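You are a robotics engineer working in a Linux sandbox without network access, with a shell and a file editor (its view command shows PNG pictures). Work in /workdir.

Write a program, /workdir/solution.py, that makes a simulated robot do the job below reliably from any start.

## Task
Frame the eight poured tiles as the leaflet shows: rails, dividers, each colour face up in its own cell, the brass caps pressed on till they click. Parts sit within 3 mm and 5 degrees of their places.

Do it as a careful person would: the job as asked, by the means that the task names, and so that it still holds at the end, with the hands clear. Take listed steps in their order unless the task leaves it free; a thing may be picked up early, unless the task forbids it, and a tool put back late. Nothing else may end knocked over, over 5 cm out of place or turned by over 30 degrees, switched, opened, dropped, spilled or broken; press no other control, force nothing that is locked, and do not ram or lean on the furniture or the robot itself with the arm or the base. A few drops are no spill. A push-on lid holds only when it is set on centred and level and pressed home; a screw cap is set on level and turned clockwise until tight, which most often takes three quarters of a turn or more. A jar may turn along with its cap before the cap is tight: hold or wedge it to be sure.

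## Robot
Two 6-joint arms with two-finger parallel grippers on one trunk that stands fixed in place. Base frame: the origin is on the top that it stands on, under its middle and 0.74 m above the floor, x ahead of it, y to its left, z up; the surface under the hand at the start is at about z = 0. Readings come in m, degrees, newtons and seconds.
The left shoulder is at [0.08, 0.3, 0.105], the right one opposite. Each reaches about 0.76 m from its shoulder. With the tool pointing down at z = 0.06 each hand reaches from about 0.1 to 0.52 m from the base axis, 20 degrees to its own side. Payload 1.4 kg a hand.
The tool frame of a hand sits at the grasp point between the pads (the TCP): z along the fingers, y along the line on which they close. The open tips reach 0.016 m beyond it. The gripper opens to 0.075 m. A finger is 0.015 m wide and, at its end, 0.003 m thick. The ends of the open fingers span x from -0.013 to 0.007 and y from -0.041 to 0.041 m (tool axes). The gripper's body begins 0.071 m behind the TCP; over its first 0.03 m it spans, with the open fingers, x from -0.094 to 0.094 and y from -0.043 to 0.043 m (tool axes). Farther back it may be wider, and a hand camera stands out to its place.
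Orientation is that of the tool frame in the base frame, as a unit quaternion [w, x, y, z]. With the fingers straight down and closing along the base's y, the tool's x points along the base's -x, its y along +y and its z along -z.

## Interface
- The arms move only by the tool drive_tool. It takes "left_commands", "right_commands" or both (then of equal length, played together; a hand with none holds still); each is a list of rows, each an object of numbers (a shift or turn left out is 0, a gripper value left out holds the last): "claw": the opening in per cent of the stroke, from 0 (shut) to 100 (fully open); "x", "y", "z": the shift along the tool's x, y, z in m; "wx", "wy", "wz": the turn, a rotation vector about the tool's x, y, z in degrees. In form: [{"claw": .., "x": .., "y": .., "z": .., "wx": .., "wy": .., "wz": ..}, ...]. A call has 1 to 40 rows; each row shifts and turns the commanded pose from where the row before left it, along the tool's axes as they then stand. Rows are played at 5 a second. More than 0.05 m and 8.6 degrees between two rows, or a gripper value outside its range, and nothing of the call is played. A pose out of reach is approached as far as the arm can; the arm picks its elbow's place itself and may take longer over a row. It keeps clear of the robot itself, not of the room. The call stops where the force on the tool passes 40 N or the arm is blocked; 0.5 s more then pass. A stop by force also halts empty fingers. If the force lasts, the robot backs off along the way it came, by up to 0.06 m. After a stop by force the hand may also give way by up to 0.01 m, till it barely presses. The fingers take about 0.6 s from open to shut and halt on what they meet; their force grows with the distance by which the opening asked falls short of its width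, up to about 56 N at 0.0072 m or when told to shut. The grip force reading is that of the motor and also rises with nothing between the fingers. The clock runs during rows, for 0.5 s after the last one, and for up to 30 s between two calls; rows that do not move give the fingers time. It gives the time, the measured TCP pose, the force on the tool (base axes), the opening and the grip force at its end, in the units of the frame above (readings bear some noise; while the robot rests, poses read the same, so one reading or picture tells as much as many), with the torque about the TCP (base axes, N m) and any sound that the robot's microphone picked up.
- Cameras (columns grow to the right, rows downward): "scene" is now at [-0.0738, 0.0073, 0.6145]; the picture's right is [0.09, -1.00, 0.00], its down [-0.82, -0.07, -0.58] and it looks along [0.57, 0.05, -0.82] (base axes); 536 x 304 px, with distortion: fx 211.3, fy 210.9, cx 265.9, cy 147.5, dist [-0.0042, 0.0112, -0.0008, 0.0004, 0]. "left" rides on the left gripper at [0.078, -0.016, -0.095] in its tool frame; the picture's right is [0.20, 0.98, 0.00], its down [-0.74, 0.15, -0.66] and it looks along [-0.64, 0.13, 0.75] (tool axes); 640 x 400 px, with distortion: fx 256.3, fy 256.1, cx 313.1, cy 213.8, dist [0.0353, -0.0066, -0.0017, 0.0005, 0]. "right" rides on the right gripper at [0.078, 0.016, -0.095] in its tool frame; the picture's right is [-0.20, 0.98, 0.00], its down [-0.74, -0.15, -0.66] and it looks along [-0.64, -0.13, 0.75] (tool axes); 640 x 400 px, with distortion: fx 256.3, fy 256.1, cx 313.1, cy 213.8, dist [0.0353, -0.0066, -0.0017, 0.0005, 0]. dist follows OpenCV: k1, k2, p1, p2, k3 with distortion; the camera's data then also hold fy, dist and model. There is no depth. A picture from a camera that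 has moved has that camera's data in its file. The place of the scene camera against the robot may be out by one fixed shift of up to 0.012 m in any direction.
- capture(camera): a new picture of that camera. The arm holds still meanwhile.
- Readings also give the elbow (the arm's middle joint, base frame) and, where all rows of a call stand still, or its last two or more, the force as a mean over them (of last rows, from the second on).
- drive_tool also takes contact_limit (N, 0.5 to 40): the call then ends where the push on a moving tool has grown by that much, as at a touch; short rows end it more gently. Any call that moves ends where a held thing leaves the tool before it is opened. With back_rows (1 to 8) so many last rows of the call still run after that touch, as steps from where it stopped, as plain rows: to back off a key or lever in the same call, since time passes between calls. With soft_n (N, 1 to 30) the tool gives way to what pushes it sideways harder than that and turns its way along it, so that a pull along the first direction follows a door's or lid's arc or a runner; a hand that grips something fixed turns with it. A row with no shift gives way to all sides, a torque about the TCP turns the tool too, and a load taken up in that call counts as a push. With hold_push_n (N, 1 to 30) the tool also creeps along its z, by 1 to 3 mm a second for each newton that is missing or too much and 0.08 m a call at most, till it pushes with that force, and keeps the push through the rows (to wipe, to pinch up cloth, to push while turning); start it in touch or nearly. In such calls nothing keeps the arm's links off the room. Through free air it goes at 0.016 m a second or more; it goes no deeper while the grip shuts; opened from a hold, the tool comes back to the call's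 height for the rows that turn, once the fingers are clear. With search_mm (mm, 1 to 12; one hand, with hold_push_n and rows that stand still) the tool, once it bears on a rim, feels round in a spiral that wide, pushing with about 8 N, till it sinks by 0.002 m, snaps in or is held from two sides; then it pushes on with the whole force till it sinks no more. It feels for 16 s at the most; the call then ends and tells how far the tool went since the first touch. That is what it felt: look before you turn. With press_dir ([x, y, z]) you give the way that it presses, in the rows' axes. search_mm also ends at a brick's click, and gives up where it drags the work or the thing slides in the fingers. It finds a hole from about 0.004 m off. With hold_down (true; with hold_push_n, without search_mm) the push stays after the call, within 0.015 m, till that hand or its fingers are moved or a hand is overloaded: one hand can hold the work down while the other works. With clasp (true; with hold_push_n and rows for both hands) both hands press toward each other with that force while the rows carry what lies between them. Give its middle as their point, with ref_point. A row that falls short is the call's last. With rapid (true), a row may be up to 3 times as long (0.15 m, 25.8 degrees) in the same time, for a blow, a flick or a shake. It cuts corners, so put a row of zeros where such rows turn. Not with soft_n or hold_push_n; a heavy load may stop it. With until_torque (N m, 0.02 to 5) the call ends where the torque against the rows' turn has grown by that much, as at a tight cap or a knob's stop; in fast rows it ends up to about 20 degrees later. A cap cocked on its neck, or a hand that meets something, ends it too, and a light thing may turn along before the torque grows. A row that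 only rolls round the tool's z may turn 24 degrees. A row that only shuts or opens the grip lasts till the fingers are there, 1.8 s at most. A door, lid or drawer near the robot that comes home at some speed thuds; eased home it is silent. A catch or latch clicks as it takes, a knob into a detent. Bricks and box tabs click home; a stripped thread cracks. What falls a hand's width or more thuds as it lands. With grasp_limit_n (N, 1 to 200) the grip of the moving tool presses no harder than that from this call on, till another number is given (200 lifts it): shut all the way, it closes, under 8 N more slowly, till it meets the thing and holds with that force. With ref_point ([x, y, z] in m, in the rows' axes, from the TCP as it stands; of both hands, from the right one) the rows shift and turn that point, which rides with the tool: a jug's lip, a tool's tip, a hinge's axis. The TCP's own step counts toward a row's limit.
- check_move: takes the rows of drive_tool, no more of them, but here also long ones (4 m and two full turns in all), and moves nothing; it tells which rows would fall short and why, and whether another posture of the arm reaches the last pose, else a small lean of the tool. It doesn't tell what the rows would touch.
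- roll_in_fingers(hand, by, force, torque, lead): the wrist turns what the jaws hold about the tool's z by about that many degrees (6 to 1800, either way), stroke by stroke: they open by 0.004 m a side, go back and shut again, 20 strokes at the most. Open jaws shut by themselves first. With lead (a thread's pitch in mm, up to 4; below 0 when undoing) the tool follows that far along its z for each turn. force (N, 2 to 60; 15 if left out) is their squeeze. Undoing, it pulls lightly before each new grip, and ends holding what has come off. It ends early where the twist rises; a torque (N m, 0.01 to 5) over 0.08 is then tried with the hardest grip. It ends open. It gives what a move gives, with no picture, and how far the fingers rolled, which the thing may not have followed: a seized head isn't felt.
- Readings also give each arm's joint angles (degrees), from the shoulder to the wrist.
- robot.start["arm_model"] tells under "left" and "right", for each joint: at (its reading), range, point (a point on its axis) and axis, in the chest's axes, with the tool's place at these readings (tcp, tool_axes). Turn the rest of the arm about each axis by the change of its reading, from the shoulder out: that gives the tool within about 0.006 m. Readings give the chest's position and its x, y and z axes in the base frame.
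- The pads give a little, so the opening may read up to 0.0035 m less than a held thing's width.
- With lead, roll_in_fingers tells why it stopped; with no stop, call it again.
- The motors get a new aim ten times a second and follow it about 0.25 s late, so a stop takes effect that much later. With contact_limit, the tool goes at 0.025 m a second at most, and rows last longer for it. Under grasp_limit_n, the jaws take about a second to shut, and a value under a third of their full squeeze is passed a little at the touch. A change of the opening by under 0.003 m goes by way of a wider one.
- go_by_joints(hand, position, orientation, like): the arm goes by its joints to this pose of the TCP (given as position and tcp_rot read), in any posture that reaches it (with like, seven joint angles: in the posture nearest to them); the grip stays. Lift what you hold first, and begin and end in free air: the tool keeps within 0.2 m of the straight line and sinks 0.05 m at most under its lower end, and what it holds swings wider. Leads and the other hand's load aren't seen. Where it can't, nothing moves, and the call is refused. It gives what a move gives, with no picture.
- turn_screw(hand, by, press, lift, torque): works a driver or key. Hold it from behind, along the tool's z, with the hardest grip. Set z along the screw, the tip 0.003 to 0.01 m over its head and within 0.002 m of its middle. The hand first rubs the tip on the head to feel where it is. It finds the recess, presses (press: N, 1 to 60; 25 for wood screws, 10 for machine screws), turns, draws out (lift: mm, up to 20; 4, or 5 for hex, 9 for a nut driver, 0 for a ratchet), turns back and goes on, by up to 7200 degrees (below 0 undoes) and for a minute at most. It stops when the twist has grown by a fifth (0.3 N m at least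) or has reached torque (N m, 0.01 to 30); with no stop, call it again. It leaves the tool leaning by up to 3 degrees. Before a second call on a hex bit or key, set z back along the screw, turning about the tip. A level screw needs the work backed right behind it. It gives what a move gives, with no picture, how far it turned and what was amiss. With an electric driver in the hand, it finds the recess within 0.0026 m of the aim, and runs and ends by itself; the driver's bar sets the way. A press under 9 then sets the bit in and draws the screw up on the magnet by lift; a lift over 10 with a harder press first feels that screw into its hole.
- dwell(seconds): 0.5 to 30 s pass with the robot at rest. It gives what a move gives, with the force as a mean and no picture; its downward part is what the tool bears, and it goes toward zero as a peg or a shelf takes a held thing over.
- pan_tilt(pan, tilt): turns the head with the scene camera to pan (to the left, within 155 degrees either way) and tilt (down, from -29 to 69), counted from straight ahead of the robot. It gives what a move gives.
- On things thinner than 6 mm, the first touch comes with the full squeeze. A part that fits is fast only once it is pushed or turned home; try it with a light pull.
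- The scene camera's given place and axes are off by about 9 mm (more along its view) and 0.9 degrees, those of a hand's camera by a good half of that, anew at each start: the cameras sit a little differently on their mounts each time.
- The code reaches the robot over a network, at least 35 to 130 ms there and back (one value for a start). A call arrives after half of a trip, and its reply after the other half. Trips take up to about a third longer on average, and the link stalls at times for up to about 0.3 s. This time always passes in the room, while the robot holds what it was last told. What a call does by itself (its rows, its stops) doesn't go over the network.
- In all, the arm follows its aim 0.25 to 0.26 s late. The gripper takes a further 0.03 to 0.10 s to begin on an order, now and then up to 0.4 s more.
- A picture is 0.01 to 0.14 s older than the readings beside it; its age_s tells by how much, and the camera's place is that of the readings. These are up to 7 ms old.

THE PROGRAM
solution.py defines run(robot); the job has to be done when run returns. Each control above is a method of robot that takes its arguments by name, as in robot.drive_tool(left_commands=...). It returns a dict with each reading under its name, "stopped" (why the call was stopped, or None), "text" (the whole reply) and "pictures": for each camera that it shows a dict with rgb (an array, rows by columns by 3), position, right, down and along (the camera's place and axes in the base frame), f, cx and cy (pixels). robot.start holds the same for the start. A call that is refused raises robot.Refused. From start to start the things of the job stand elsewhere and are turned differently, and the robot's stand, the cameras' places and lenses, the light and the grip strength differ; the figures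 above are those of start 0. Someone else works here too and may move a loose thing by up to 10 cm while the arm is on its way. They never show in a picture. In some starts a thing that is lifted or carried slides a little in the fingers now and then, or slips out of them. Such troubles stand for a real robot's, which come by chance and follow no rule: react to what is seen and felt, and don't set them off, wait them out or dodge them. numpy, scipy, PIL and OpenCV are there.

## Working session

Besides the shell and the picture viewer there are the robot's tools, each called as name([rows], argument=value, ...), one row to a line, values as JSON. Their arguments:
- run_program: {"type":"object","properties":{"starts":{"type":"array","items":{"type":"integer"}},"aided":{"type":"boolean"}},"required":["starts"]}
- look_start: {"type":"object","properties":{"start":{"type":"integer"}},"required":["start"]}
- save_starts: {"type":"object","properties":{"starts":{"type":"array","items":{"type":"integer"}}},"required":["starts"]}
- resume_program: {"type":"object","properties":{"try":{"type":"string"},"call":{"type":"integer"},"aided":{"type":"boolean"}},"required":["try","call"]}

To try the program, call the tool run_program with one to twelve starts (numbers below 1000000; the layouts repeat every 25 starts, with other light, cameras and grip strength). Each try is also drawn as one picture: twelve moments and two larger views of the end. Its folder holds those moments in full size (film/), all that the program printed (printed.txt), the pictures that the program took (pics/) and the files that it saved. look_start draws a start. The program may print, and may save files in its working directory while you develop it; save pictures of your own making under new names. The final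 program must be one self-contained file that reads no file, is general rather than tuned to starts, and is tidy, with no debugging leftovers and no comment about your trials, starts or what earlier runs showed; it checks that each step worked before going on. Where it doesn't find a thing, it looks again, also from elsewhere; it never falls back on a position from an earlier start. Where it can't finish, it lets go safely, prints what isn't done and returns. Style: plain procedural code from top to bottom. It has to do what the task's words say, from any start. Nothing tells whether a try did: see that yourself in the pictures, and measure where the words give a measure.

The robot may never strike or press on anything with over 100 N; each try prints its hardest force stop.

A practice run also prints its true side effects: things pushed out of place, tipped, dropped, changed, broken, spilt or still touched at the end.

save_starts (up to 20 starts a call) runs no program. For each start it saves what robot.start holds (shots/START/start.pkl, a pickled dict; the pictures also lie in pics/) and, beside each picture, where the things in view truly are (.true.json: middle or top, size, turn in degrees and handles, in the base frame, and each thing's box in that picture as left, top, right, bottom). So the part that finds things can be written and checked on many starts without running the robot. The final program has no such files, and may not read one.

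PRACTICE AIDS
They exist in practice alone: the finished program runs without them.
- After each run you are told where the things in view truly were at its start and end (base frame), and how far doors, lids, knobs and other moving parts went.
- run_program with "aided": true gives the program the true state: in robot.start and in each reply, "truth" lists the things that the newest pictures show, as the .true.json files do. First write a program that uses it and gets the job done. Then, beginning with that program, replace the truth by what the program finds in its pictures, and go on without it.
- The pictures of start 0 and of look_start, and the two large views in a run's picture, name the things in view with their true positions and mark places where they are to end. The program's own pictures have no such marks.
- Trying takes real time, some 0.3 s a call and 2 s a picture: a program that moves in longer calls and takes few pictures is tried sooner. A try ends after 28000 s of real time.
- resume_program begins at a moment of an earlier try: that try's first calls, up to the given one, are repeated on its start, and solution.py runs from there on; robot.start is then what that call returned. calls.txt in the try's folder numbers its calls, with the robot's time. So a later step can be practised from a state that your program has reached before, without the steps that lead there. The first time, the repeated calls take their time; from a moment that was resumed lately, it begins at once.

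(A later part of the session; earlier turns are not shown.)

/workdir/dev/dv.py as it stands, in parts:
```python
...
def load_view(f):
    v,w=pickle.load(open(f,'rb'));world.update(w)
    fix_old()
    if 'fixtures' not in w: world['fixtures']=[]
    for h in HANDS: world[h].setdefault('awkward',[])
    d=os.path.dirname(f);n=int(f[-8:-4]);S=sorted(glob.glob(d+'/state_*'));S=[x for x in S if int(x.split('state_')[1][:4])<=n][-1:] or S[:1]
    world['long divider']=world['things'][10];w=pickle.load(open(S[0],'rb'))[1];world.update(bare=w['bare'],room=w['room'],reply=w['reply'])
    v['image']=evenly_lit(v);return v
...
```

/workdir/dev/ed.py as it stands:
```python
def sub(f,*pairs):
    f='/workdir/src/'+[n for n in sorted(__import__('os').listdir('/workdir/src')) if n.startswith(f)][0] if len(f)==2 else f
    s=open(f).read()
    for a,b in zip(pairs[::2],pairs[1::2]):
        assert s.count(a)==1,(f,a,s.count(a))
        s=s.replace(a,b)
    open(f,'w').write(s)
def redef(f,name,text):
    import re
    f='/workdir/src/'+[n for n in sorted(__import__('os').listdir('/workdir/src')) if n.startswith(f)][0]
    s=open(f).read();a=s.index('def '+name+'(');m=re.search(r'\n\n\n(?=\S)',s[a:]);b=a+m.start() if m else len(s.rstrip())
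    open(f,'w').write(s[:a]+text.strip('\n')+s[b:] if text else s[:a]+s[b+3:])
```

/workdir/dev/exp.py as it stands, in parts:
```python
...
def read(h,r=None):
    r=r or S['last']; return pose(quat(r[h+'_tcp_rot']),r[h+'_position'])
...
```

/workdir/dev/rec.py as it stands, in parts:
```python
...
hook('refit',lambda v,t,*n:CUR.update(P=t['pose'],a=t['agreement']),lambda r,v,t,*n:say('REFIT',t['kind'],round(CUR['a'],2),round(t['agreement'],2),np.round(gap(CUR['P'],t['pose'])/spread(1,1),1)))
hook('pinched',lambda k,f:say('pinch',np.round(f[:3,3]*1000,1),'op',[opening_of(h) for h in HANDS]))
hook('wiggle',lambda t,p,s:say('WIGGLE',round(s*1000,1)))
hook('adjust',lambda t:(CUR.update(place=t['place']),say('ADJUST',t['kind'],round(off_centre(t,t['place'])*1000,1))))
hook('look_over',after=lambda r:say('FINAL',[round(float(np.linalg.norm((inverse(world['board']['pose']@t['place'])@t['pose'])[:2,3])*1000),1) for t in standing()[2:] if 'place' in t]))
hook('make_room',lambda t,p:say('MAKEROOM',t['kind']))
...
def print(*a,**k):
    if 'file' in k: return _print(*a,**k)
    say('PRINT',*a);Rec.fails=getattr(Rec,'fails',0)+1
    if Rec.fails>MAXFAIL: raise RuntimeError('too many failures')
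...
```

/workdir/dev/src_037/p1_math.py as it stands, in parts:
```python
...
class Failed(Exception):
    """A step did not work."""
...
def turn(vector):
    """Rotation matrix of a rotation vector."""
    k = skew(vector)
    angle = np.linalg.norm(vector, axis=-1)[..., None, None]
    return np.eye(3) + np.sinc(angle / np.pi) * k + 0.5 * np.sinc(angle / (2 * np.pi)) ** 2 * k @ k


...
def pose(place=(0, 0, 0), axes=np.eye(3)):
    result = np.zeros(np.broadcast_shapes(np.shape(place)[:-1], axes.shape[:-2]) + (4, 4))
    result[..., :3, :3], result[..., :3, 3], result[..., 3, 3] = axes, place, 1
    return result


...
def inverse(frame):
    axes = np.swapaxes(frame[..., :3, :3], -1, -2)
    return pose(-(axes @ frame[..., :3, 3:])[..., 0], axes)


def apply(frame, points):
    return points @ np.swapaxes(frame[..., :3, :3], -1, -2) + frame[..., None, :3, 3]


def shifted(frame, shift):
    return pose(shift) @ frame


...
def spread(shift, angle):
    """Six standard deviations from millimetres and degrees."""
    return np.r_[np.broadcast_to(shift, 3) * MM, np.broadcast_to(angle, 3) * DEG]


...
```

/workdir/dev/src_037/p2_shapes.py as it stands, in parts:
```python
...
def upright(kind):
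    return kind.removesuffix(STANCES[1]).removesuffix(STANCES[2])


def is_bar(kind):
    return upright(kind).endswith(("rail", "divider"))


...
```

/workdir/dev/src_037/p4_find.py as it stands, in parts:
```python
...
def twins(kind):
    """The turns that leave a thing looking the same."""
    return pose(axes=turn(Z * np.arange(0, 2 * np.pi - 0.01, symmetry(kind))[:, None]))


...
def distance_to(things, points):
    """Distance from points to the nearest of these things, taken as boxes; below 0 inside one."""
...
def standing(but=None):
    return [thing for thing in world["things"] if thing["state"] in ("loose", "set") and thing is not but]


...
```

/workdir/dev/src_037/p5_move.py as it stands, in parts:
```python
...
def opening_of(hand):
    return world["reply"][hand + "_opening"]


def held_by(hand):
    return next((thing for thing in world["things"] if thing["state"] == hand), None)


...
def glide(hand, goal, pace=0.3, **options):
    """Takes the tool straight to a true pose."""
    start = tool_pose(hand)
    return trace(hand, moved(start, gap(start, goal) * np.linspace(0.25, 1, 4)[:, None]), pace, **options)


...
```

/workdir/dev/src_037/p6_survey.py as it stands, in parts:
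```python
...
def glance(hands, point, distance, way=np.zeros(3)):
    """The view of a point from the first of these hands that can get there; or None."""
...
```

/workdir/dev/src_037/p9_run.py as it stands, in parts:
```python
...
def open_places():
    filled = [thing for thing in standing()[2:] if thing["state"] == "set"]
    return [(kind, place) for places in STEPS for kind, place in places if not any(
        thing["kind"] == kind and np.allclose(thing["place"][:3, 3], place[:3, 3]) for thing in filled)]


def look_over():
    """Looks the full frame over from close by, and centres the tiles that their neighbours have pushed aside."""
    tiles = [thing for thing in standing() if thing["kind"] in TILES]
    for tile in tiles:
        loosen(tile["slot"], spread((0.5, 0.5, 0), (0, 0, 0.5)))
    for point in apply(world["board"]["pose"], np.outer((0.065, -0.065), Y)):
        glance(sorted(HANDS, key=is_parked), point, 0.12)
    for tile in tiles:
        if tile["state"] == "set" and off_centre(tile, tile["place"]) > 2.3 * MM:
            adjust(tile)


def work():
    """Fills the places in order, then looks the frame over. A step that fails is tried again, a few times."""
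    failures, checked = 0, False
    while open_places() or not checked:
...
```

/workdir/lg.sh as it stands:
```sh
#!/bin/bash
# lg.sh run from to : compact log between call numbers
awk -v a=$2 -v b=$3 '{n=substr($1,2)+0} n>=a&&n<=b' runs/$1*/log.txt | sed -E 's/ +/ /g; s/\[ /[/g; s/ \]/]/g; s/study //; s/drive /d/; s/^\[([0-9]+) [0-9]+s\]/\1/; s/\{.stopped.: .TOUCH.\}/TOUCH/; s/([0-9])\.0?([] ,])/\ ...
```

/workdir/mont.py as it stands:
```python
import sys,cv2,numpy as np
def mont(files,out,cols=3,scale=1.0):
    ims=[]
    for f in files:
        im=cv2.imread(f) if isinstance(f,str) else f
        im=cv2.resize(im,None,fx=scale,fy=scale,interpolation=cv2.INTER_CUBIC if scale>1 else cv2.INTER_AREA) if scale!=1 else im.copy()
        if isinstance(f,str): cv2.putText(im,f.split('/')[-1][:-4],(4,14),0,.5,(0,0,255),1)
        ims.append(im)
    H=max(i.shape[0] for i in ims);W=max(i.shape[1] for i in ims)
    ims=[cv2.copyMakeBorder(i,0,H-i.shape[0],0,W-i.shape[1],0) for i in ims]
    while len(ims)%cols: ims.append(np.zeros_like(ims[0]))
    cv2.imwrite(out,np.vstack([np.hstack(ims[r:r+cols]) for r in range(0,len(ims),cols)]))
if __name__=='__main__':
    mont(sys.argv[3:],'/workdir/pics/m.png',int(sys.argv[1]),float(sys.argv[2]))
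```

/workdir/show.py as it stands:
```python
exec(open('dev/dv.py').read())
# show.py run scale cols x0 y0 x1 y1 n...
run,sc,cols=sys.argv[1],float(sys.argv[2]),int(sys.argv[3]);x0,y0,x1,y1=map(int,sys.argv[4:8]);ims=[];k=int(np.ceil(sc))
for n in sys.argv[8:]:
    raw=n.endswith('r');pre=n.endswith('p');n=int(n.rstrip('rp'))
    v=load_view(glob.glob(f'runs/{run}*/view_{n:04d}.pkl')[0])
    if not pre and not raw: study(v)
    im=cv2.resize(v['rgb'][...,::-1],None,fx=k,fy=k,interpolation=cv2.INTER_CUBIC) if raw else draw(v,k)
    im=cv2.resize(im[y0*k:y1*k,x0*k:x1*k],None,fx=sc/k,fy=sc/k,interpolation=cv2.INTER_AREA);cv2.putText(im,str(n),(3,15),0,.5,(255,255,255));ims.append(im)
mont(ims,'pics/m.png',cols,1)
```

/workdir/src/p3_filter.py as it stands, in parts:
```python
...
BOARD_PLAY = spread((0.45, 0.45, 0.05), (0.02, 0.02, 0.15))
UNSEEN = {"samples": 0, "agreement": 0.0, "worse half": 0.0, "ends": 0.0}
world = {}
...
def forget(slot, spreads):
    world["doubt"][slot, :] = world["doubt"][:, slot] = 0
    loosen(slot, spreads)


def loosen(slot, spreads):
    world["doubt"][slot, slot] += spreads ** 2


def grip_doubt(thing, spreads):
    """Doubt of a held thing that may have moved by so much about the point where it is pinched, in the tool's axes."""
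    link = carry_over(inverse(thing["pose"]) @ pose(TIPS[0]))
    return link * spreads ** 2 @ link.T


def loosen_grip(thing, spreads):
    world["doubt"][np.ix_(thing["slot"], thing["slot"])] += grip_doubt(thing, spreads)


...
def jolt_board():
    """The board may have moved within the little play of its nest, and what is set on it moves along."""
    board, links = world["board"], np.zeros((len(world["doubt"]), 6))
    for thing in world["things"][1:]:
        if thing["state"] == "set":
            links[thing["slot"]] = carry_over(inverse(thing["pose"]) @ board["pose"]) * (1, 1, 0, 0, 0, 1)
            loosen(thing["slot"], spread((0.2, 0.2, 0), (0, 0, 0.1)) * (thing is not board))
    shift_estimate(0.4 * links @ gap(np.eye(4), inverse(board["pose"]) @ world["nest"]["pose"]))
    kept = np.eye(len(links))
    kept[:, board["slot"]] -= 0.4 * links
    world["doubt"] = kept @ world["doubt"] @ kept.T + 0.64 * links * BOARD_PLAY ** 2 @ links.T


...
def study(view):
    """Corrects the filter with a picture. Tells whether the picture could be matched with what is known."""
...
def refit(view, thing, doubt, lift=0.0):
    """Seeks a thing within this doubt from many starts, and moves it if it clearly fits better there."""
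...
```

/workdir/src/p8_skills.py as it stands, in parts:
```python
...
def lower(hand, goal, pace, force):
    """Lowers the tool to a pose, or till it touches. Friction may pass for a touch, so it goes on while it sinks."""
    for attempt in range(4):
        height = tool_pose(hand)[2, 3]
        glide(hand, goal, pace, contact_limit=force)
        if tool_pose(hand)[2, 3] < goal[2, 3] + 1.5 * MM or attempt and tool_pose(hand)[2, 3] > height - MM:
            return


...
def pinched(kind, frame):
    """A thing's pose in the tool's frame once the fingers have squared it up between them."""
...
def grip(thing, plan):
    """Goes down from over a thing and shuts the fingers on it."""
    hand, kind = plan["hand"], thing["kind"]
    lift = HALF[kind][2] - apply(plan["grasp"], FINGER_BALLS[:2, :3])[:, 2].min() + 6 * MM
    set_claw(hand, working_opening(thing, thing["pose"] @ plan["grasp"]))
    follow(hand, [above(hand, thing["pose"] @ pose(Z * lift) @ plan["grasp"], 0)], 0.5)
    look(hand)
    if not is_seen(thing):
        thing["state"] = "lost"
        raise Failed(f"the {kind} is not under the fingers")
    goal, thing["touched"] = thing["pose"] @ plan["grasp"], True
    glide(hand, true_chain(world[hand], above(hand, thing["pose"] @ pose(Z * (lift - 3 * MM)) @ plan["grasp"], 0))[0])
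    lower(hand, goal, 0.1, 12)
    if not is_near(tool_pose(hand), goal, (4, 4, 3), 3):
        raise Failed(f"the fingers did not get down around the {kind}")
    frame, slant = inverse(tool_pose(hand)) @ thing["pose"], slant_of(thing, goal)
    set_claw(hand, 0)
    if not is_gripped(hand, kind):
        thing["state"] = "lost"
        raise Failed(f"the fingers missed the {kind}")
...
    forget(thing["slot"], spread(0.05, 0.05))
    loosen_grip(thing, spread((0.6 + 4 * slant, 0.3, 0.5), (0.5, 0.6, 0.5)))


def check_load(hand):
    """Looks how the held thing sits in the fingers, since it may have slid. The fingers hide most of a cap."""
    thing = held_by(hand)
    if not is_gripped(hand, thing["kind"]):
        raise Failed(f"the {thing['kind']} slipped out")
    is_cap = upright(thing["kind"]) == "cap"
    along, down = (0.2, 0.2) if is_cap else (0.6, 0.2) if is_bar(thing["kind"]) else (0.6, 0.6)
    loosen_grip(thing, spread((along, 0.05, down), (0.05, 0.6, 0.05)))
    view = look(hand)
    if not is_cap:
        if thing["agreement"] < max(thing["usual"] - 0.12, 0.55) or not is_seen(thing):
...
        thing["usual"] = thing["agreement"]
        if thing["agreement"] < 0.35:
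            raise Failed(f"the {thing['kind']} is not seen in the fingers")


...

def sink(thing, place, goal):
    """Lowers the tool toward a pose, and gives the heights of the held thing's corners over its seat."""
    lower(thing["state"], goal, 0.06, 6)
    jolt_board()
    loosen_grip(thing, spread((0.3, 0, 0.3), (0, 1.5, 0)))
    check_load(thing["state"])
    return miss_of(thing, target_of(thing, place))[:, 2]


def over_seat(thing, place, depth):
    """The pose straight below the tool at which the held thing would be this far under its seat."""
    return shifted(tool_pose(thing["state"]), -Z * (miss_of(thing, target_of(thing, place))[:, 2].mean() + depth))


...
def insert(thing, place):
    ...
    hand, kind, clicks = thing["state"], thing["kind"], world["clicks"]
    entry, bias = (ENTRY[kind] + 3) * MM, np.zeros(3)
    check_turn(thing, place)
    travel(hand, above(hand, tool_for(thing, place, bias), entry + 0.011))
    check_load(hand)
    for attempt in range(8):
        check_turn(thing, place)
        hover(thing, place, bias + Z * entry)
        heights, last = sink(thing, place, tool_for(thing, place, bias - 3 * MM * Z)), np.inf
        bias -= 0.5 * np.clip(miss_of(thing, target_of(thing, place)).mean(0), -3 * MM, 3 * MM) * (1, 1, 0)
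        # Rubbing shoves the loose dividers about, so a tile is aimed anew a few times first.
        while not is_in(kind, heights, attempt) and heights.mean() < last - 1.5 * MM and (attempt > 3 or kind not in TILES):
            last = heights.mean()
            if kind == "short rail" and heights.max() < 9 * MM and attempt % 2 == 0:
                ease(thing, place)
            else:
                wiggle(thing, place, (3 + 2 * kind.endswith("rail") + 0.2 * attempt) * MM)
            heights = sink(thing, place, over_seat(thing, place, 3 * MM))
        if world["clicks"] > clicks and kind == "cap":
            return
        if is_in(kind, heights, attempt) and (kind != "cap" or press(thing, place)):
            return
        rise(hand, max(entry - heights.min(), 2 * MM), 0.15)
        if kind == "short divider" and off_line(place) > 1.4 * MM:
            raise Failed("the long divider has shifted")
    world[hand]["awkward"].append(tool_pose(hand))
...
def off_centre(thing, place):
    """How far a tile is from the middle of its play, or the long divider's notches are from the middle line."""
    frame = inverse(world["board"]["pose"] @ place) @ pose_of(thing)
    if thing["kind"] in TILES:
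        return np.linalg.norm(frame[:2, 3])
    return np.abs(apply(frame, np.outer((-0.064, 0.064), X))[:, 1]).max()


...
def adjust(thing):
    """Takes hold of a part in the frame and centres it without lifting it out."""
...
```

```bash
cd /workdir; ./lg.sh 039_start279 599 672 150 | head -70; python3 show.py 039_start279 2.5 3 180 60 440 280 611 637 644 649 660 671
```

```text
599 l 0.92 cam 1.4 held 107:0.92:0.85 slid [-0.2 0.1 0.3] off [-1.7 0.9 26.2 0.2 -0.5 -0.3] true z 50 t1 
601 l 0.89 cam 1 held 107:0.91:0.88 slid [-0.1 0.1 0.2] off [-0.5 2.9 14.8 0.4 0.2 0.2] true z 38 t0 
602 dl 7 18.3 6 F [-0.4, 1.7, -1] op 0.0489 TOUCH
603 dl 5 12.7 6 F [-3.3, 4.3, -1.6] op 0.0489 TOUCH
604 l 0.94 cam 0.5 held 60:0.77:0.79 slid [-0.1 0.1 0.1] off [-0 3 9.7 0.4 0.1 0.3] true z 33 t0 
604 REFIT red 0.77 0.77 [0 0 0 0 0 0]
608 l 0.90 cam 0.8 held 106:0.86:0.81 slid [-0.1 0.1 -0.1] off [-0 1.6 13.5 -0.2 -0.1 0] true z 37 t0 
609 dl 7 17.1 6 F [-0.2, 0.4, 0.8] op 0.0489 TOUCH
610 dl 5 12.3 6 F [2.7, -2.5, 1.4] op 0.0489 TOUCH
611 l 0.95 cam 0.3 held 60:0.75:0.83 slid [-0 0 0] off [-0.4 1.9 9.6 -0.2 -0.2 0.1] true z 33 t1 
614 l 0.93 cam 0.4 held 106:0.84:0.81 slid [0 0.1 -0] off [1 -0.6 16.9 -0.2 -0.2 -0.1] true z 41 t1 
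615 dl 8 18.9 6 F [-0.5, 1.4, -0.2] op 0.0489 TOUCH
616 dl 7 18 6 F [-0.7, 2, -2] op 0.0489 TOUCH
617 l 0.91 cam 0.4 held 106:0.86:0.81 slid [-0.1 0 0] off [0.1 0.7 14.3 0.1 -0 -0.1] true z 38 t0 
620 l 0.89 cam 0.5 held 106:0.84:0.81 slid [0.1 0 0] off [0 -0 16.5 -0.2 -0 0] true z 40 t1 
621 dl 8 18.6 6 F [-0.3, -0.2, -1.7] op 0.0489 TOUCH
622 dl 7 16.7 6 F [-0.7, 1, -0.8] op 0.0489 TOUCH
623 l 0.92 cam 0.3 held 106:0.88:0.88 slid [-0 -0 0] off [-0.8 1.2 13.4 -0 0.1 0] true z 37 t0 
626 l 0.92 cam 0.8 held 106:0.87:0.85 slid [-0 0.1 -0] off [1 -1.8 17.1 -0.3 -0.1 0] true z 41 t1 
627 dl 8 19.4 6 F [-2.9, 3, -2] op 0.0489 TOUCH
628 dl 7 17.6 6 F [1.1, -0.8, 0.4] op 0.0489 TOUCH
629 l 0.89 cam 0.5 held 106:0.83:0.77 slid [-0 0 0.1] off [0.5 -1 14.1 -0.1 0 0] true z 38 t1 
629 WIGGLE 3.8
630 dl 26 4.6 20 F [2.4, -5.4, 0.9] op 0.0489 
631 dl 6 13.6 6 F [0.3, 0.8, 0.3] op 0.0489 TOUCH
632 dl 5 12.6 6 F [-2.9, 3.7, -0.4] op 0.0489 TOUCH
633 l 0.95 cam 0.8 held 106:0.90:0.92 slid [0 0 0] off [-1.7 1.8 10.2 -0.5 -0 -0.3] true z 34 t1 
633 WIGGLE 3.8
634 dl 26 3.6 20 F [-2.9, 2.9, 1] op 0.0489 
635 dl 5 10.7 6 F [1.3, -2.7, 3.7] op 0.0489 TOUCH
636 dl 5 12.4 6 F [-1.4, 2.8, -0.7] op 0.0489 TOUCH
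637 l 0.95 cam 0.2 held 106:0.87:0.81 slid [0 0 0.1] off [0.3 0.3 9.8 -0.5 0.2 -0.2] true z 34 t1 
640 l 0.90 cam 1.1 held 106:0.78:0.85 slid [-0 0 -0] off [1.5 -0.1 15.6 0.2 0.2 -0.2] true z 39 t0 
641 dl 7 18.4 6 F [-1.2, 1.9, -1.4] op 0.0489 TOUCH
642 dl 6 14.5 6 F [0, 0.2, -0.3] op 0.0489 TOUCH
643 dl 5 13.3 6 F [-1.7, 3.4, -1.3] op 0.0489 TOUCH
644 l 0.94 cam 0.3 held 106:0.86:0.85 slid [0 -0 0] off [0.7 0.7 9.4 0.3 0.2 -0.1] true z 33 t0 
644 WIGGLE 4.0
645 dl 27 3.7 20 F [2.3, -2.4, 2.3] op 0.0489 
646 dl 5 10.4 6 F [-2.6, 3.9, 0.1] op 0.0489 TOUCH
647 dl 6 13.7 6 F [1.1, -0.1, 1.6] op 0.0489 TOUCH
648 dl 5 12.7 6 F [1.3, -0.6, 0.5] op 0.0489 TOUCH
649 l 0.93 cam 0.4 held 106:0.56:0.77 slid [0 -0.1 0.1] off [-0.3 -1.4 9.9 -0.4 -0.4 0.1] true z 34 t1 
649 REFIT red 0.56 0.56 [0 0 0 0 0 0]
652 l 0.89 cam 0.3 held 106:0.83:0.81 slid [0 0 -0.1] off [0.3 -1.4 16.1 0 -0.3 -0.1] true z 40 t1 
653 dl 7 18.3 6 F [-0.8, 1.1, -1.1] op 0.0489 TOUCH
654 dl 6 16.1 6 F [-1.8, 2.7, -0.1] op 0.0489 TOUCH
655 dl 5 13.4 6 F [-2.8, 3.7, -1.4] op 0.0489 TOUCH
656 l 0.93 cam 0.4 held 106:0.75:0.81 slid [-0 -0 -0] off [-0.5 0.4 10.9 -0.2 -0.1 -0] true z 35 t1 
656 WIGGLE 4.2
657 dl 28 3.6 20 F [-4.2, 4.2, 0.9] op 0.0489 
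658 dl 5 11.1 6 F [-2.5, 3.4, -1.3] op 0.0489 TOUCH
659 dl 5 13.1 6 F [-3.2, 2.4, -0.7] op 0.0489 TOUCH
660 l 0.90 cam 0.2 held 106:0.69:0.81 slid [-0 -0 0.1] off [0.3 -1.3 10.8 -0.7 -0.1 0] true z 34 t1 
663 l 0.88 cam 0.7 held 106:0.86:0.88 slid [0 0.1 -0.1] off [1.4 -1.1 16 -0.2 -0.1 -0.1] true z 40 t1 
664 dl 7 18.1 6 F [-0.6, 1.7, -1.4] op 0.0489 TOUCH
665 dl 6 15.8 6 F [0.6, -0.7, -0.8] op 0.0489 TOUCH
666 dl 6 14.7 6 F [-0.9, 0.1, -0.1] op 0.0489 TOUCH
667 l 0.93 cam 0.4 held 106:0.90:0.81 slid [0 0 0.1] off [0.5 0.4 10.2 0.1 0.1 -0.1] true z 34 t0 
667 WIGGLE 4.4
668 dl 30 3.9 20 F [2.1, -2.6, 3.3] op 0.0489 
669 dl 5 11 6 F [-2.9, 2.5, 0.5] op 0.0489 TOUCH
670 dl 5 12.2 6 F [1.7, -2.9, 1.1] op 0.0489 TOUCH
671 l 0.93 cam 0.4 held 106:0.82:0.85 slid [0 -0 0] off [0.7 -1.3 9.7 -0.5 -0.1 -0.1] true z 33 t1 
672 PRINT Trying again: the red does not go in
```

View /workdir/pics/m.png

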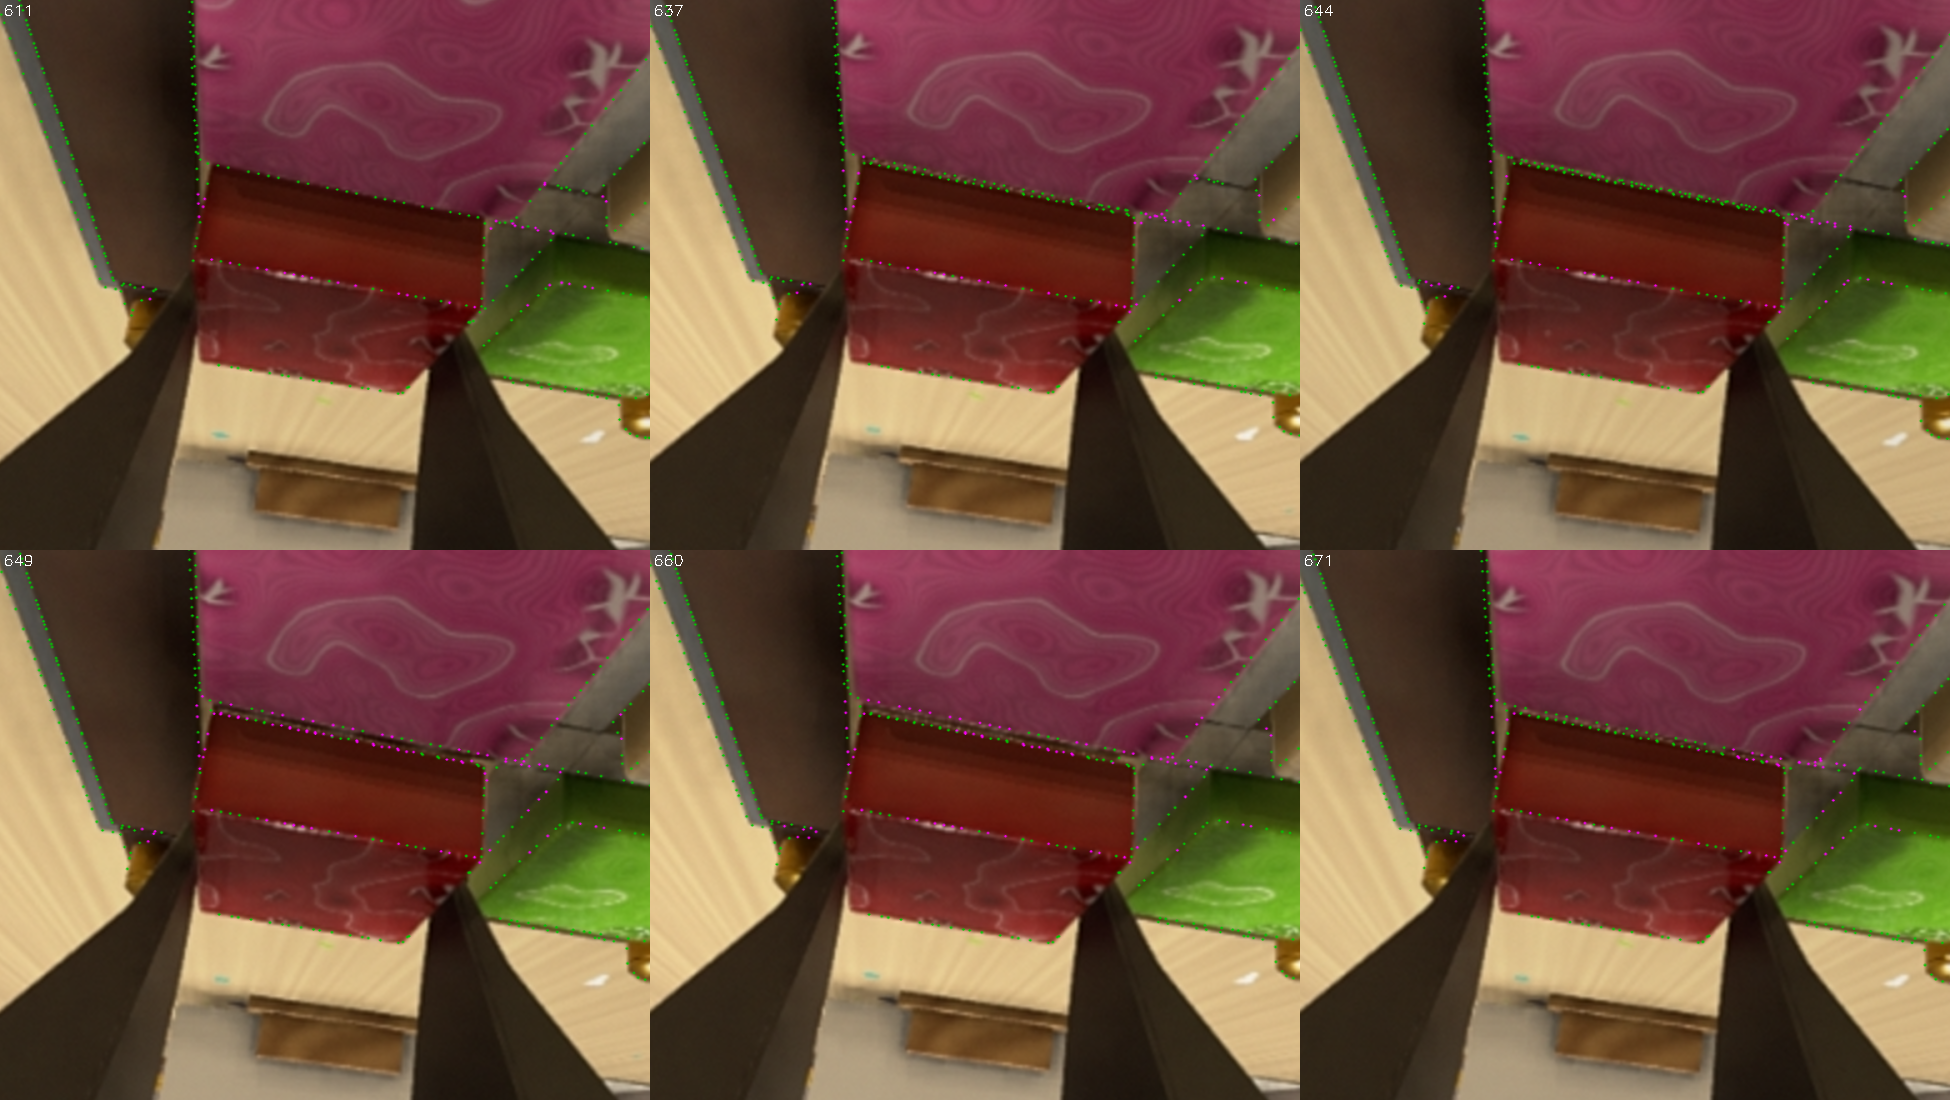

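```bash
cd /workdir; export OPENBLAS_NUM_THREADS=1; cp -r src dev/src_039; cat > /tmp/e.py <<'E'
exec(open('/workdir/dev/ed.py').read())
redef('p8','pinched','''def pinched(kind, frame, opening):
    """A thing's pose in the tool's frame once the fingers have shut. They square it up, unless they halt too far apart."""
    across = max((frame @ twins(kind))[:, :3, 1], key=lambda axis: abs(axis[1]))
    squared = opening < 2 * HALF[kind][1] and (upright(kind) != "cap" or kind == "cap")
    axis = np.cross(across * np.sign(across[1]), Y) * squared
    pivot = apply(frame, apply(inverse(frame), TIPS) * X * is_bar(kind))[0]
    spin = turn(axis / np.sinc(np.arcsin(np.linalg.norm(axis)) / np.pi))
    return pose(pivot * (1, 0, 1), spin) @ shifted(frame, -pivot)
''')
sub('p8','''    thing.update(state=hand, pose=pinched(kind, frame), as_gripped=frame, gripped_at=goal, usual=0.95, asides=0, finds=[])
    forget(thing["slot"], spread(0.05, 0.05))
    loosen_grip(thing, spread((0.6 + 4 * slant, 0.3, 0.5), (0.5, 0.6, 0.5)))
''','''    thing.update(state=hand, pose=pinched(kind, frame, opening_of(hand)), as_gripped=frame, gripped_at=goal,
                 lean=abs(frame[1, 2]) / DEG, usual=0.95, asides=0, finds=[])
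    forget(thing["slot"], spread(0.05, 0.05))
    loosen_grip(thing, spread((0.6 + 4 * slant, 0.3, 0.5), 0.55 + 0.15 * thing["lean"]))
''','''            refit(view, thing, grip_doubt(thing, spread((4, 0.3, 3), (0.4, 7, 0.5))))
''','''            askew = 0.45 + 0.4 * thing["lean"]
            refit(view, thing, grip_doubt(thing, spread((4, 0.3, 3), (askew, 7, askew))))
''','glide(hand, goal, pace, contact_limit=force)','glide(hand, goal, pace, contact_limit=force + attempt)',
'def sink(thing, place, goal):','def sink(thing, place, goal, force):','goal, 0.06, 6)','goal, 0.06, force)',
'bias - 3 * MM * Z)), np.inf','bias - 3 * MM * Z), 6 + attempt), np.inf','over_seat(thing, place, 3 * MM))','over_seat(thing, place, 3 * MM), 6 + attempt)',
'''        return np.linalg.norm(frame[:2, 3])
''','''        return max(np.linalg.norm(frame[:2, 3]), 0.036 * abs(frame[1, 0]))
''')
sub('p3','''            loosen(thing["slot"], spread((0.2, 0.2, 0), (0, 0, 0.1)) * (thing is not board))
''','''            loosen(thing["slot"], (LOOSE_PLAY if thing["kind"] in LOOSE_PARTS else TIGHT_PLAY) * (thing is not board))
''','''UNSEEN =''','''# How far a part in the frame may be moved by a touch.
TIGHT_PLAY = spread((0.2, 0.2, 0), (0, 0, 0.1))
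LOOSE_PLAY = spread((0.35, 0.35, 0), (0, 0, 0.7))
LOOSE_PARTS = TILES + ("short divider",)
UNSEEN =''')
redef('p9','look_over','''def look_over():
    """Looks the full frame over from close by, and centres the tiles that their neighbours have pushed aside."""
    for attempt in range(8):
        for point in apply(world["board"]["pose"], np.outer((0.065, -0.065), Y)):
            for thing in standing():
                if thing["kind"] in LOOSE_PARTS and distance_to([thing], point) < 0.03:
                    loosen(thing["slot"], 3 * LOOSE_PLAY)
            glance(sorted(HANDS, key=is_parked), point, 0.12)
        tiles = [thing for thing in standing() if thing["kind"] in TILES and thing["state"] == "set"]
        misses = [off_centre(tile, tile["place"]) for tile in tiles]
        if open_places() or max(misses) < (2.2 + 0.07 * attempt) * MM:
            return
        adjust(tiles[np.argmax(misses)])
    raise Failed("the tiles do not stay in the middle of their cells")
''')
E
python3 /tmp/e.py; sed -i "s/hook('pinched',lambda k,f:/hook('pinched',lambda k,f,o:/" dev/rec.py; cat src/p6_survey.py; grep -n -A14 "^def distance_to\|^def standing" src/*.py
```

```text
# ---------------------------------------------------------------- looking around

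def view_over(hand, point, distance, ways):
    """Joint angles from which the hand's camera sees a point from about this far, aslant along one of these ways."""
    way = outward(hand, point)
    yaws, pitches, leans = (grid.ravel() * DEG for grid in np.meshgrid(range(-90, 91, 15), range(-10, 51, 10), (0, -25, 25)))
    axes = turn(np.cross(way, Z) * pitches[:, None] + way * leans[:, None])
    axes = axes @ turn(Z * (np.arctan2(way[1], way[0]) + yaws[:, None])) @ DOWN
    joints, room = solve(world[hand], pose(point - axes @ (0.03, 0, distance), axes))
    least = np.min(clearances(hand, joints, hand_balls(STROKE), obstacles()), 0)
    sight = axes @ (-0.048, 0, distance + 0.095)
    slant = (sight @ np.transpose(ways)).max(1) / (distance + 0.1)
    hidden = ramp(tall_distance(point - np.linspace(0.25 * sight, 0.75 * sight, 5)).min(0), 0.01, -0.02)
    scores = 5 * np.minimum(slant, 0.6) - 0.3 * np.abs(yaws) - np.abs(pitches - 0.1) - 2 * np.abs(leans) - 8 * hidden
    scores = np.where((room > 2 * DEG) & (least > 0.025), scores, -np.inf)
    return joints[scores.argmax()] if np.isfinite(scores.max()) else None


def glance(hands, point, distance, way=np.zeros(3)):
    """The view of a point from the first of these hands that can get there; or None."""
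    for hand in hands:
        joints = view_over(hand, point, distance, [way])
        if joints is not None:
            travel(hand, joints)
            return take_stock(look(hand))
    return None


def handiest(point):
    """The hands by their distance from a point; one that is out already counts as nearer."""
    return sorted(HANDS, key=lambda hand: np.linalg.norm(point - foot_of(hand)) + 0.15 * is_parked(hand))


def peer_at(point):
    """Looks at a point and the table around it from some new side."""
    for _ in range(12):
        aim = (point + world["random"].normal(size=3) * 0.05) * (1, 1, 0)
        if glance([HANDS[world["random"].integers(2)]], aim, world["random"].uniform(0.11, 0.26)):
            return


def shows_table(view, thing):
    """Whether a view shows bare table where a good part of a thing's top should be."""
    half = HALF[thing["kind"]]
    top = np.array([(x, y, 1) for x in np.linspace(-0.8, 0.8, 9) for y in (-0.5, 0, 0.5)]) * half
    pixels = project(view, apply(inverse(camera_pose(view)) @ thing["pose"], top))
    return sample(chance_of(view, "table"), pixels[None]).mean() > 0.2


def take_stock(view):
    """Loose parts that a view shows to be gone are lost, and the bare table in it is mapped."""
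    if view["matched"]:
        for thing in standing():
            near = view["camera"] == "scene" or is_near(camera_pose(view), thing["pose"], 250, 360)
            if near and thing["state"] == "loose" and thing["samples"] > 5 and thing["agreement"] < 0.4:
                thing["state"] = "lost" if shows_table(view, thing) else "loose"
        map_table(view)
    return view


def overview():
    """Looks at everything with the scene camera, with both arms out of its way."""
    park(HANDS)
    return take_stock(look("scene"))


def find_camera(hand):
    """Learns where the camera sits against the fingers, from a picture taken at rest."""
    arm, picture = world[hand], order("capture", camera=hand)["pictures"][hand]
    arm["nominal mount"] = arm["mount"] = inverse(chain(arm, arm["joints"])[0]) @ given_pose(picture)
    mount = find_mount(make_view(hand, picture), arm["nominal mount"], opening_of(hand))
    arm["mount"] = arm["mount"] if mount is None else mount
    return mount is not None


def survey():
    """Finds the hands' cameras, the board and the parts, and learns the errors of both arms."""
    for hand in HANDS:
        found = False
        for bearing in (world[hand]["joints"][0] / DEG, -100):
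            follow(hand, np.radians([[bearing, 0, 70, 80, 90, 0]]), 1)
            set_claw(hand, STROKE)
            found = found or find_camera(hand)
        follow(hand, [PARK], 1)
        if not found and not find_camera(hand):
            raise Failed(f"the {hand} camera does not show the fingers")
    for pan in (world["robot"].start["head pan, tilt"][0], 0, 35, -35):
        order("pan_tilt", pan=pan, tilt=58)
        if find_board(look("scene")):
            break
    else:
        raise Failed("the board is not in sight")
    view = overview()
    find_fixtures(view)
    find_parts(view)
    study(view)
    map_table(view)
    # The rack hides a patch of the table from the head, so a part that was not seen is sought there first.
    for thing in world["things"]:
        if thing["state"] == "lost":
            thing["pose"] = world["nest"]["pose"] @ pose(FIXTURES["rack"] + 0.18 * X)
    middle = world["nest"]["pose"][:3, 3] * (1, 1, 0)
    for hand in HANDS:
        way = outward(hand, middle)
        nearer = way * max(np.linalg.norm(middle - foot_of(hand)) - 0.5, 0)
        for shift, distance in ((0, 0.2), (0.14, 0.13), (-0.14, 0.13)):
            glance([hand], middle - nearer + np.cross(Z, way) * shift, distance)


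def swirls(scenes, frame):
    """Above 0 if the top face of a tile with this pose is seen to bear a pattern, below 0 if it is seen to be plain."""
    face, amounts = np.c_[(np.indices((37, 37)).reshape(2, -1).T - 18) * MM, np.full(37 * 37, 0.01)], []
    for view, outer, others in scenes:
        points, light = apply(outer @ frame, face), np.log(view["image"].sum(2) + 30)
        lines = np.abs(cv2.GaussianBlur(light, (0, 0), 1) - cv2.GaussianBlur(light, (0, 0), 2.5))
        pixels = project(view, points)
        shown = cast(points[:, :2] / points[:, 2:], others)[0] > points[:, 2]
        shown &= ((pixels > 0) & (pixels < light.shape[::-1])).all(1)
        if -(outer @ frame)[:3, 2] @ points[0] > 0.25 * np.linalg.norm(points[0]) and shown.mean() > 0.5:
            amounts.append(np.median(sample(lines, pixels[None, shown])) - 0.005)
    return max(amounts, default=0)


def rate(kind, frame, count, share):
    """A fit as (merit, share of edges that agree, kind, pose). To be sunk in, afloat or aslant tells against it."""
    kind, frame = most_level(upright(kind), frame @ stance_turn(kind))
    points = apply(frame, np.vstack([part["edges"][:, :3] for part in SHAPES[kind]]))
    sunk = -min(points[:, 2].min(), distance_to(standing()[:2], points).min())
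    afloat = min(points[:, 2].min(), distance_to(obstacles(), points).min())
    share -= 0.2 * ramp(sunk, 2 * MM, 6 * MM) + 0.1 * ramp(afloat, 2 * MM, 6 * MM)
    share -= 0.08 * ramp(np.arccos(min(frame[2, 2], 1)), 8 * DEG, 30 * DEG)
    return (count + 20) ** (0.25 if is_bar(kind) else 1) * (share - 0.5), share, kind, frame


def fit_stance(scenes, kind, starts):
    """The best fit of a thing from these starts in one stance."""
    sway = 0.005 / HALF[kind].max() / DEG
    doubt, stress = np.diag(spread(5, (10 if is_bar(kind) else sway, sway, sway)) ** 2), 4 if is_bar(kind) else 1
    for stages, kept in ((((14, 2), (7, 1)), 3), (((6, 1), (3, 1), (3, 1)), 1)):
        fits = [fit_alone(scenes, SHAPES[kind], start, doubt, stages, stress) for start in starts]
        fits.sort(key=lambda fit: -rate(kind, *fit)[0])
        starts = [fit[0] for fit in fits[:kept]]
    return rate(kind, *fits[0])


def best_stance(part, scenes, frame, touched):
    """How a part lies near a pose, from several views: the share of edges that agree, its kind and its pose.

    One that the fingers have not touched is likely to be upright.
    """
    random, area, fits = world["random"], np.repeat(frame[:2, 3], 2) + np.array([-1, 1, -1, 1]) * (HALF[part][0] + 0.06), []
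    for kind in (part, part + STANCES[1]):
        seen = [max(sightings(view, kind, area), key=lambda entry: entry[0], default=(0, frame))[1] for view, _, _ in scenes]
        scatter = spread(3, (4, 0.005 / HALF[kind].max() / DEG, 0.003 / HALF[kind].max() / DEG))
        starts = [resting_pose(kind, guess) @ step(scatter * random.normal(size=6) * (number > 0))
                  for guess in seen + [frame] for number in range(5)]
        fits.append(fit_stance(scenes, kind, starts))
    best = max(fits, key=lambda fit: fit[0])
    for kind in [part + stance for stance in STANCES]:
        bases = best[3] @ pose(Z * (HALF[kind][2] - HALF[best[2]][2])), resting_pose(kind, best[3])
        yaws = np.arange(0, symmetry(kind) - 0.01, np.pi / 6 if part == "cap" else np.pi)
        fits += [fit_stance(scenes, kind, [base @ flat_pose(0, 0, 0, yaw)]) for yaw in yaws for base in bases]
    _, share, kind, frame = max(fits, key=lambda fit: fit[0] * (1 if touched or fit[2] == part else 0.65))
    faces = frame @ stance_turn(kind) @ pose(axes=turn(np.outer((0, np.pi), X)))
    return share, *most_level(part, max(faces[:1 + (part in TILES)], key=lambda face: swirls(scenes, face)))


def views_around(part, frame):
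    """Scenes that show a part near this pose from three sides."""
    middle, end = frame[:3, 3], frame[:3, 0] * max(HALF[part][0] - 0.04, 0)
    hands, scenes = handiest(middle), []
    way = outward(hands[0], middle)
    side = frame[:3, 1] if is_bar(part) else np.cross(Z, way)
    for point, way in ((middle + end, side), (middle - end, -side), (middle, way * (not is_bar(part)))):
        view = glance(hands, point, 0.07 if part == "cap" else 0.11, way) or glance(hands, point, 0.2, way)
        scenes += [scene_of(view)] if view else []
    return scenes


def examine(thing, frame):
    """Looks closely at what may be a lost part. Notes how it lies, if the edges of some stance fit."""
    part, share = upright(thing["kind"]), 0
    for _ in range(2):
        scenes, aim = views_around(part, frame), frame[:3, 3]
        if not scenes:
            break
        share, kind, frame = best_stance(part, scenes, frame, thing["touched"])
        if share < 0.45 or np.linalg.norm(frame[:3, 3] - aim) < 0.025:
            break
    if share < (0.55 if part in TILES else 0.62) or not may_lie(kind, frame):
        return False
    rest, sway = resting_pose(kind, frame), 0.001 / HALF[part][0] / DEG
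    thing.update(kind=kind, state="loose", pose=frame, finds=thing["finds"] + [frame])
    forget(thing["slot"], spread(1, (1.5, sway, sway)))
    if is_near(frame, rest, 4.5, 10 if kind == "cap" else 4):
        lay(thing, rest, 1.5, sway)
    return True


def search(thing):
    """Looks for a lost part: around its last place, then from the head, then all over the table.

    A place where it was found twice and yet could not be gripped is passed over.
    """
    part, area, finds = upright(thing["kind"]), kit_area(), thing["finds"]
    tried = [frame for frame in finds if sum(is_near(frame, other, 15, 180) for other in finds) > 1]
    last = resting_pose(part, thing["pose"])
    grid = [np.array([x, y, 0]) for y in np.linspace(area[2] + 0.1, area[3] - 0.1, 5) for x in (0.58, 0.38, 0.18)]
    for point in [last[:3, 3], None] + sorted(grid, key=lambda point: np.linalg.norm(point - last[:3, 3])):
        view = overview() if point is None else glance(handiest(point), point, 0.17) or glance(HANDS, point, 0.24)
        found = [(score - np.linalg.norm(frame[:3, 3] - last[:3, 3]), frame) for kind in (part, part + STANCES[1])
                 for score, frame in (sightings(view, kind, area) if view else []) if score > 0.25]
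        found, most = [frame for _, frame in sorted(found, key=lambda entry: -entry[0])], len(tried) + 2
        for frame in found[:1] + [last] * (point is None) + found[1:]:
            if len(tried) < most and not any(is_near(frame, other, 15, 180) for other in tried):
                tried.append(frame)
                if examine(thing, frame):
                    return
    thing.update(state="missing", finds=[])
src/p4_find.py:138:def distance_to(things, points):
src/p4_find.py-139-    """Distance from points to the nearest of these things, taken as boxes; below 0 inside one."""
src/p4_find.py-140-    least = np.full(points.shape[:-1], 1.0)
src/p4_find.py-141-    for thing in things:
src/p4_find.py-142-        beyond = np.abs((points - thing["pose"][:3, 3]) @ thing["pose"][:3, :3]) - HALF[thing["kind"]]
src/p4_find.py-143-        least = np.minimum(least, np.linalg.norm(np.maximum(beyond, 0), axis=-1) + np.minimum(beyond.max(-1), 0))
src/p4_find.py-144-    return least
src/p4_find.py-145-
src/p4_find.py-146-
src/p4_find.py:147:def standing(but=None):
src/p4_find.py-148-    return [thing for thing in world["things"] if thing["state"] in ("loose", "set") and thing is not but]
src/p4_find.py-149-
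src/p4_find.py-150-
src/p4_find.py-151-def spine(kind):
src/p4_find.py-152-    """Points along the middle of a thing, a half width short of its ends."""
src/p4_find.py-153-    return np.linspace(-1, 1, 25)[:, None] * X * (HALF[kind][0] - HALF[kind][1])
src/p4_find.py-154-
src/p4_find.py-155-
src/p4_find.py-156-def kit_area():
src/p4_find.py-157-    return KIT_AREA + np.repeat(world["nest"]["pose"][:2, 3], 2)
src/p4_find.py-158-
src/p4_find.py-159-
src/p4_find.py-160-def lost(kind):
src/p4_find.py-161-    return [thing for thing in world["things"] if thing["state"] == "lost" and thing["kind"] == kind]
```

```bash
cd /workdir; export OPENBLAS_NUM_THREADS=1; cat > /tmp/e.py <<'E'
exec(open('/workdir/dev/ed.py').read())
sub('p9','distance_to([thing], point) < 0.03:','distance_to([thing], point) < 0.065:')
E
python3 /tmp/e.py; cat > /tmp/t.py <<'E'
exec(open('/workdir/dev/dv.py').read())
for r in (274,280):
    v=load_view(f'runs/039_start{r}/view_0519.pkl');t=held_by('left');f=t['as_gripped']
    t.update(pose=pinched(t['kind'],f,0.0505),lean=abs(f[1,2])/DEG);loosen_grip(t,spread(0,1.5))
    study(v);print(t['lean'],t['agreement']);refit(v,t,grip_doubt(t,spread((4,.3,3),(4,7,4))));print(t['agreement'])
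v=load_view(f'runs/039_start272/view_0776.pkl')
for point in apply(world["board"]["pose"], np.outer((0.065, -0.065), Y)): print([t['kind'] for t in standing() if t['kind'] in LOOSE_PARTS and distance_to([t],point)<.065])
print([round(off_centre(t,t['place'])*1000,1) for t in standing() if t['kind'] in TILES])
E
python3 /tmp/t.py
```

```text
9.951280655091256 0.7662337662337663
0.7662337662337663
9.777608188811808 0.9285714285714286
0.9285714285714286
['short divider', 'short divider', 'teal', 'gold', 'blue', 'purple']
['short divider', 'short divider', 'cream', 'green', 'pink', 'red']
[np.float64(1.6), np.float64(0.7), np.float64(0.9), np.float64(2.0), np.float64(0.7), np.float64(2.1), np.float64(3.2), np.float64(0.0)]
```

```bash
cd /workdir; rm -f runs/039*/view_*.pkl runs/039*/state_*.pkl; rm -rf runs/039*/pics; cat solution.py
```

```text
exec(open('/workdir/dev/dv.py').read())
exec(open('/workdir/dev/rec.py').read())
def body():
    survey();work();recover();park(HANDS);_print('ALL SET')
def run(robot):
    dev_run(robot,body)
```

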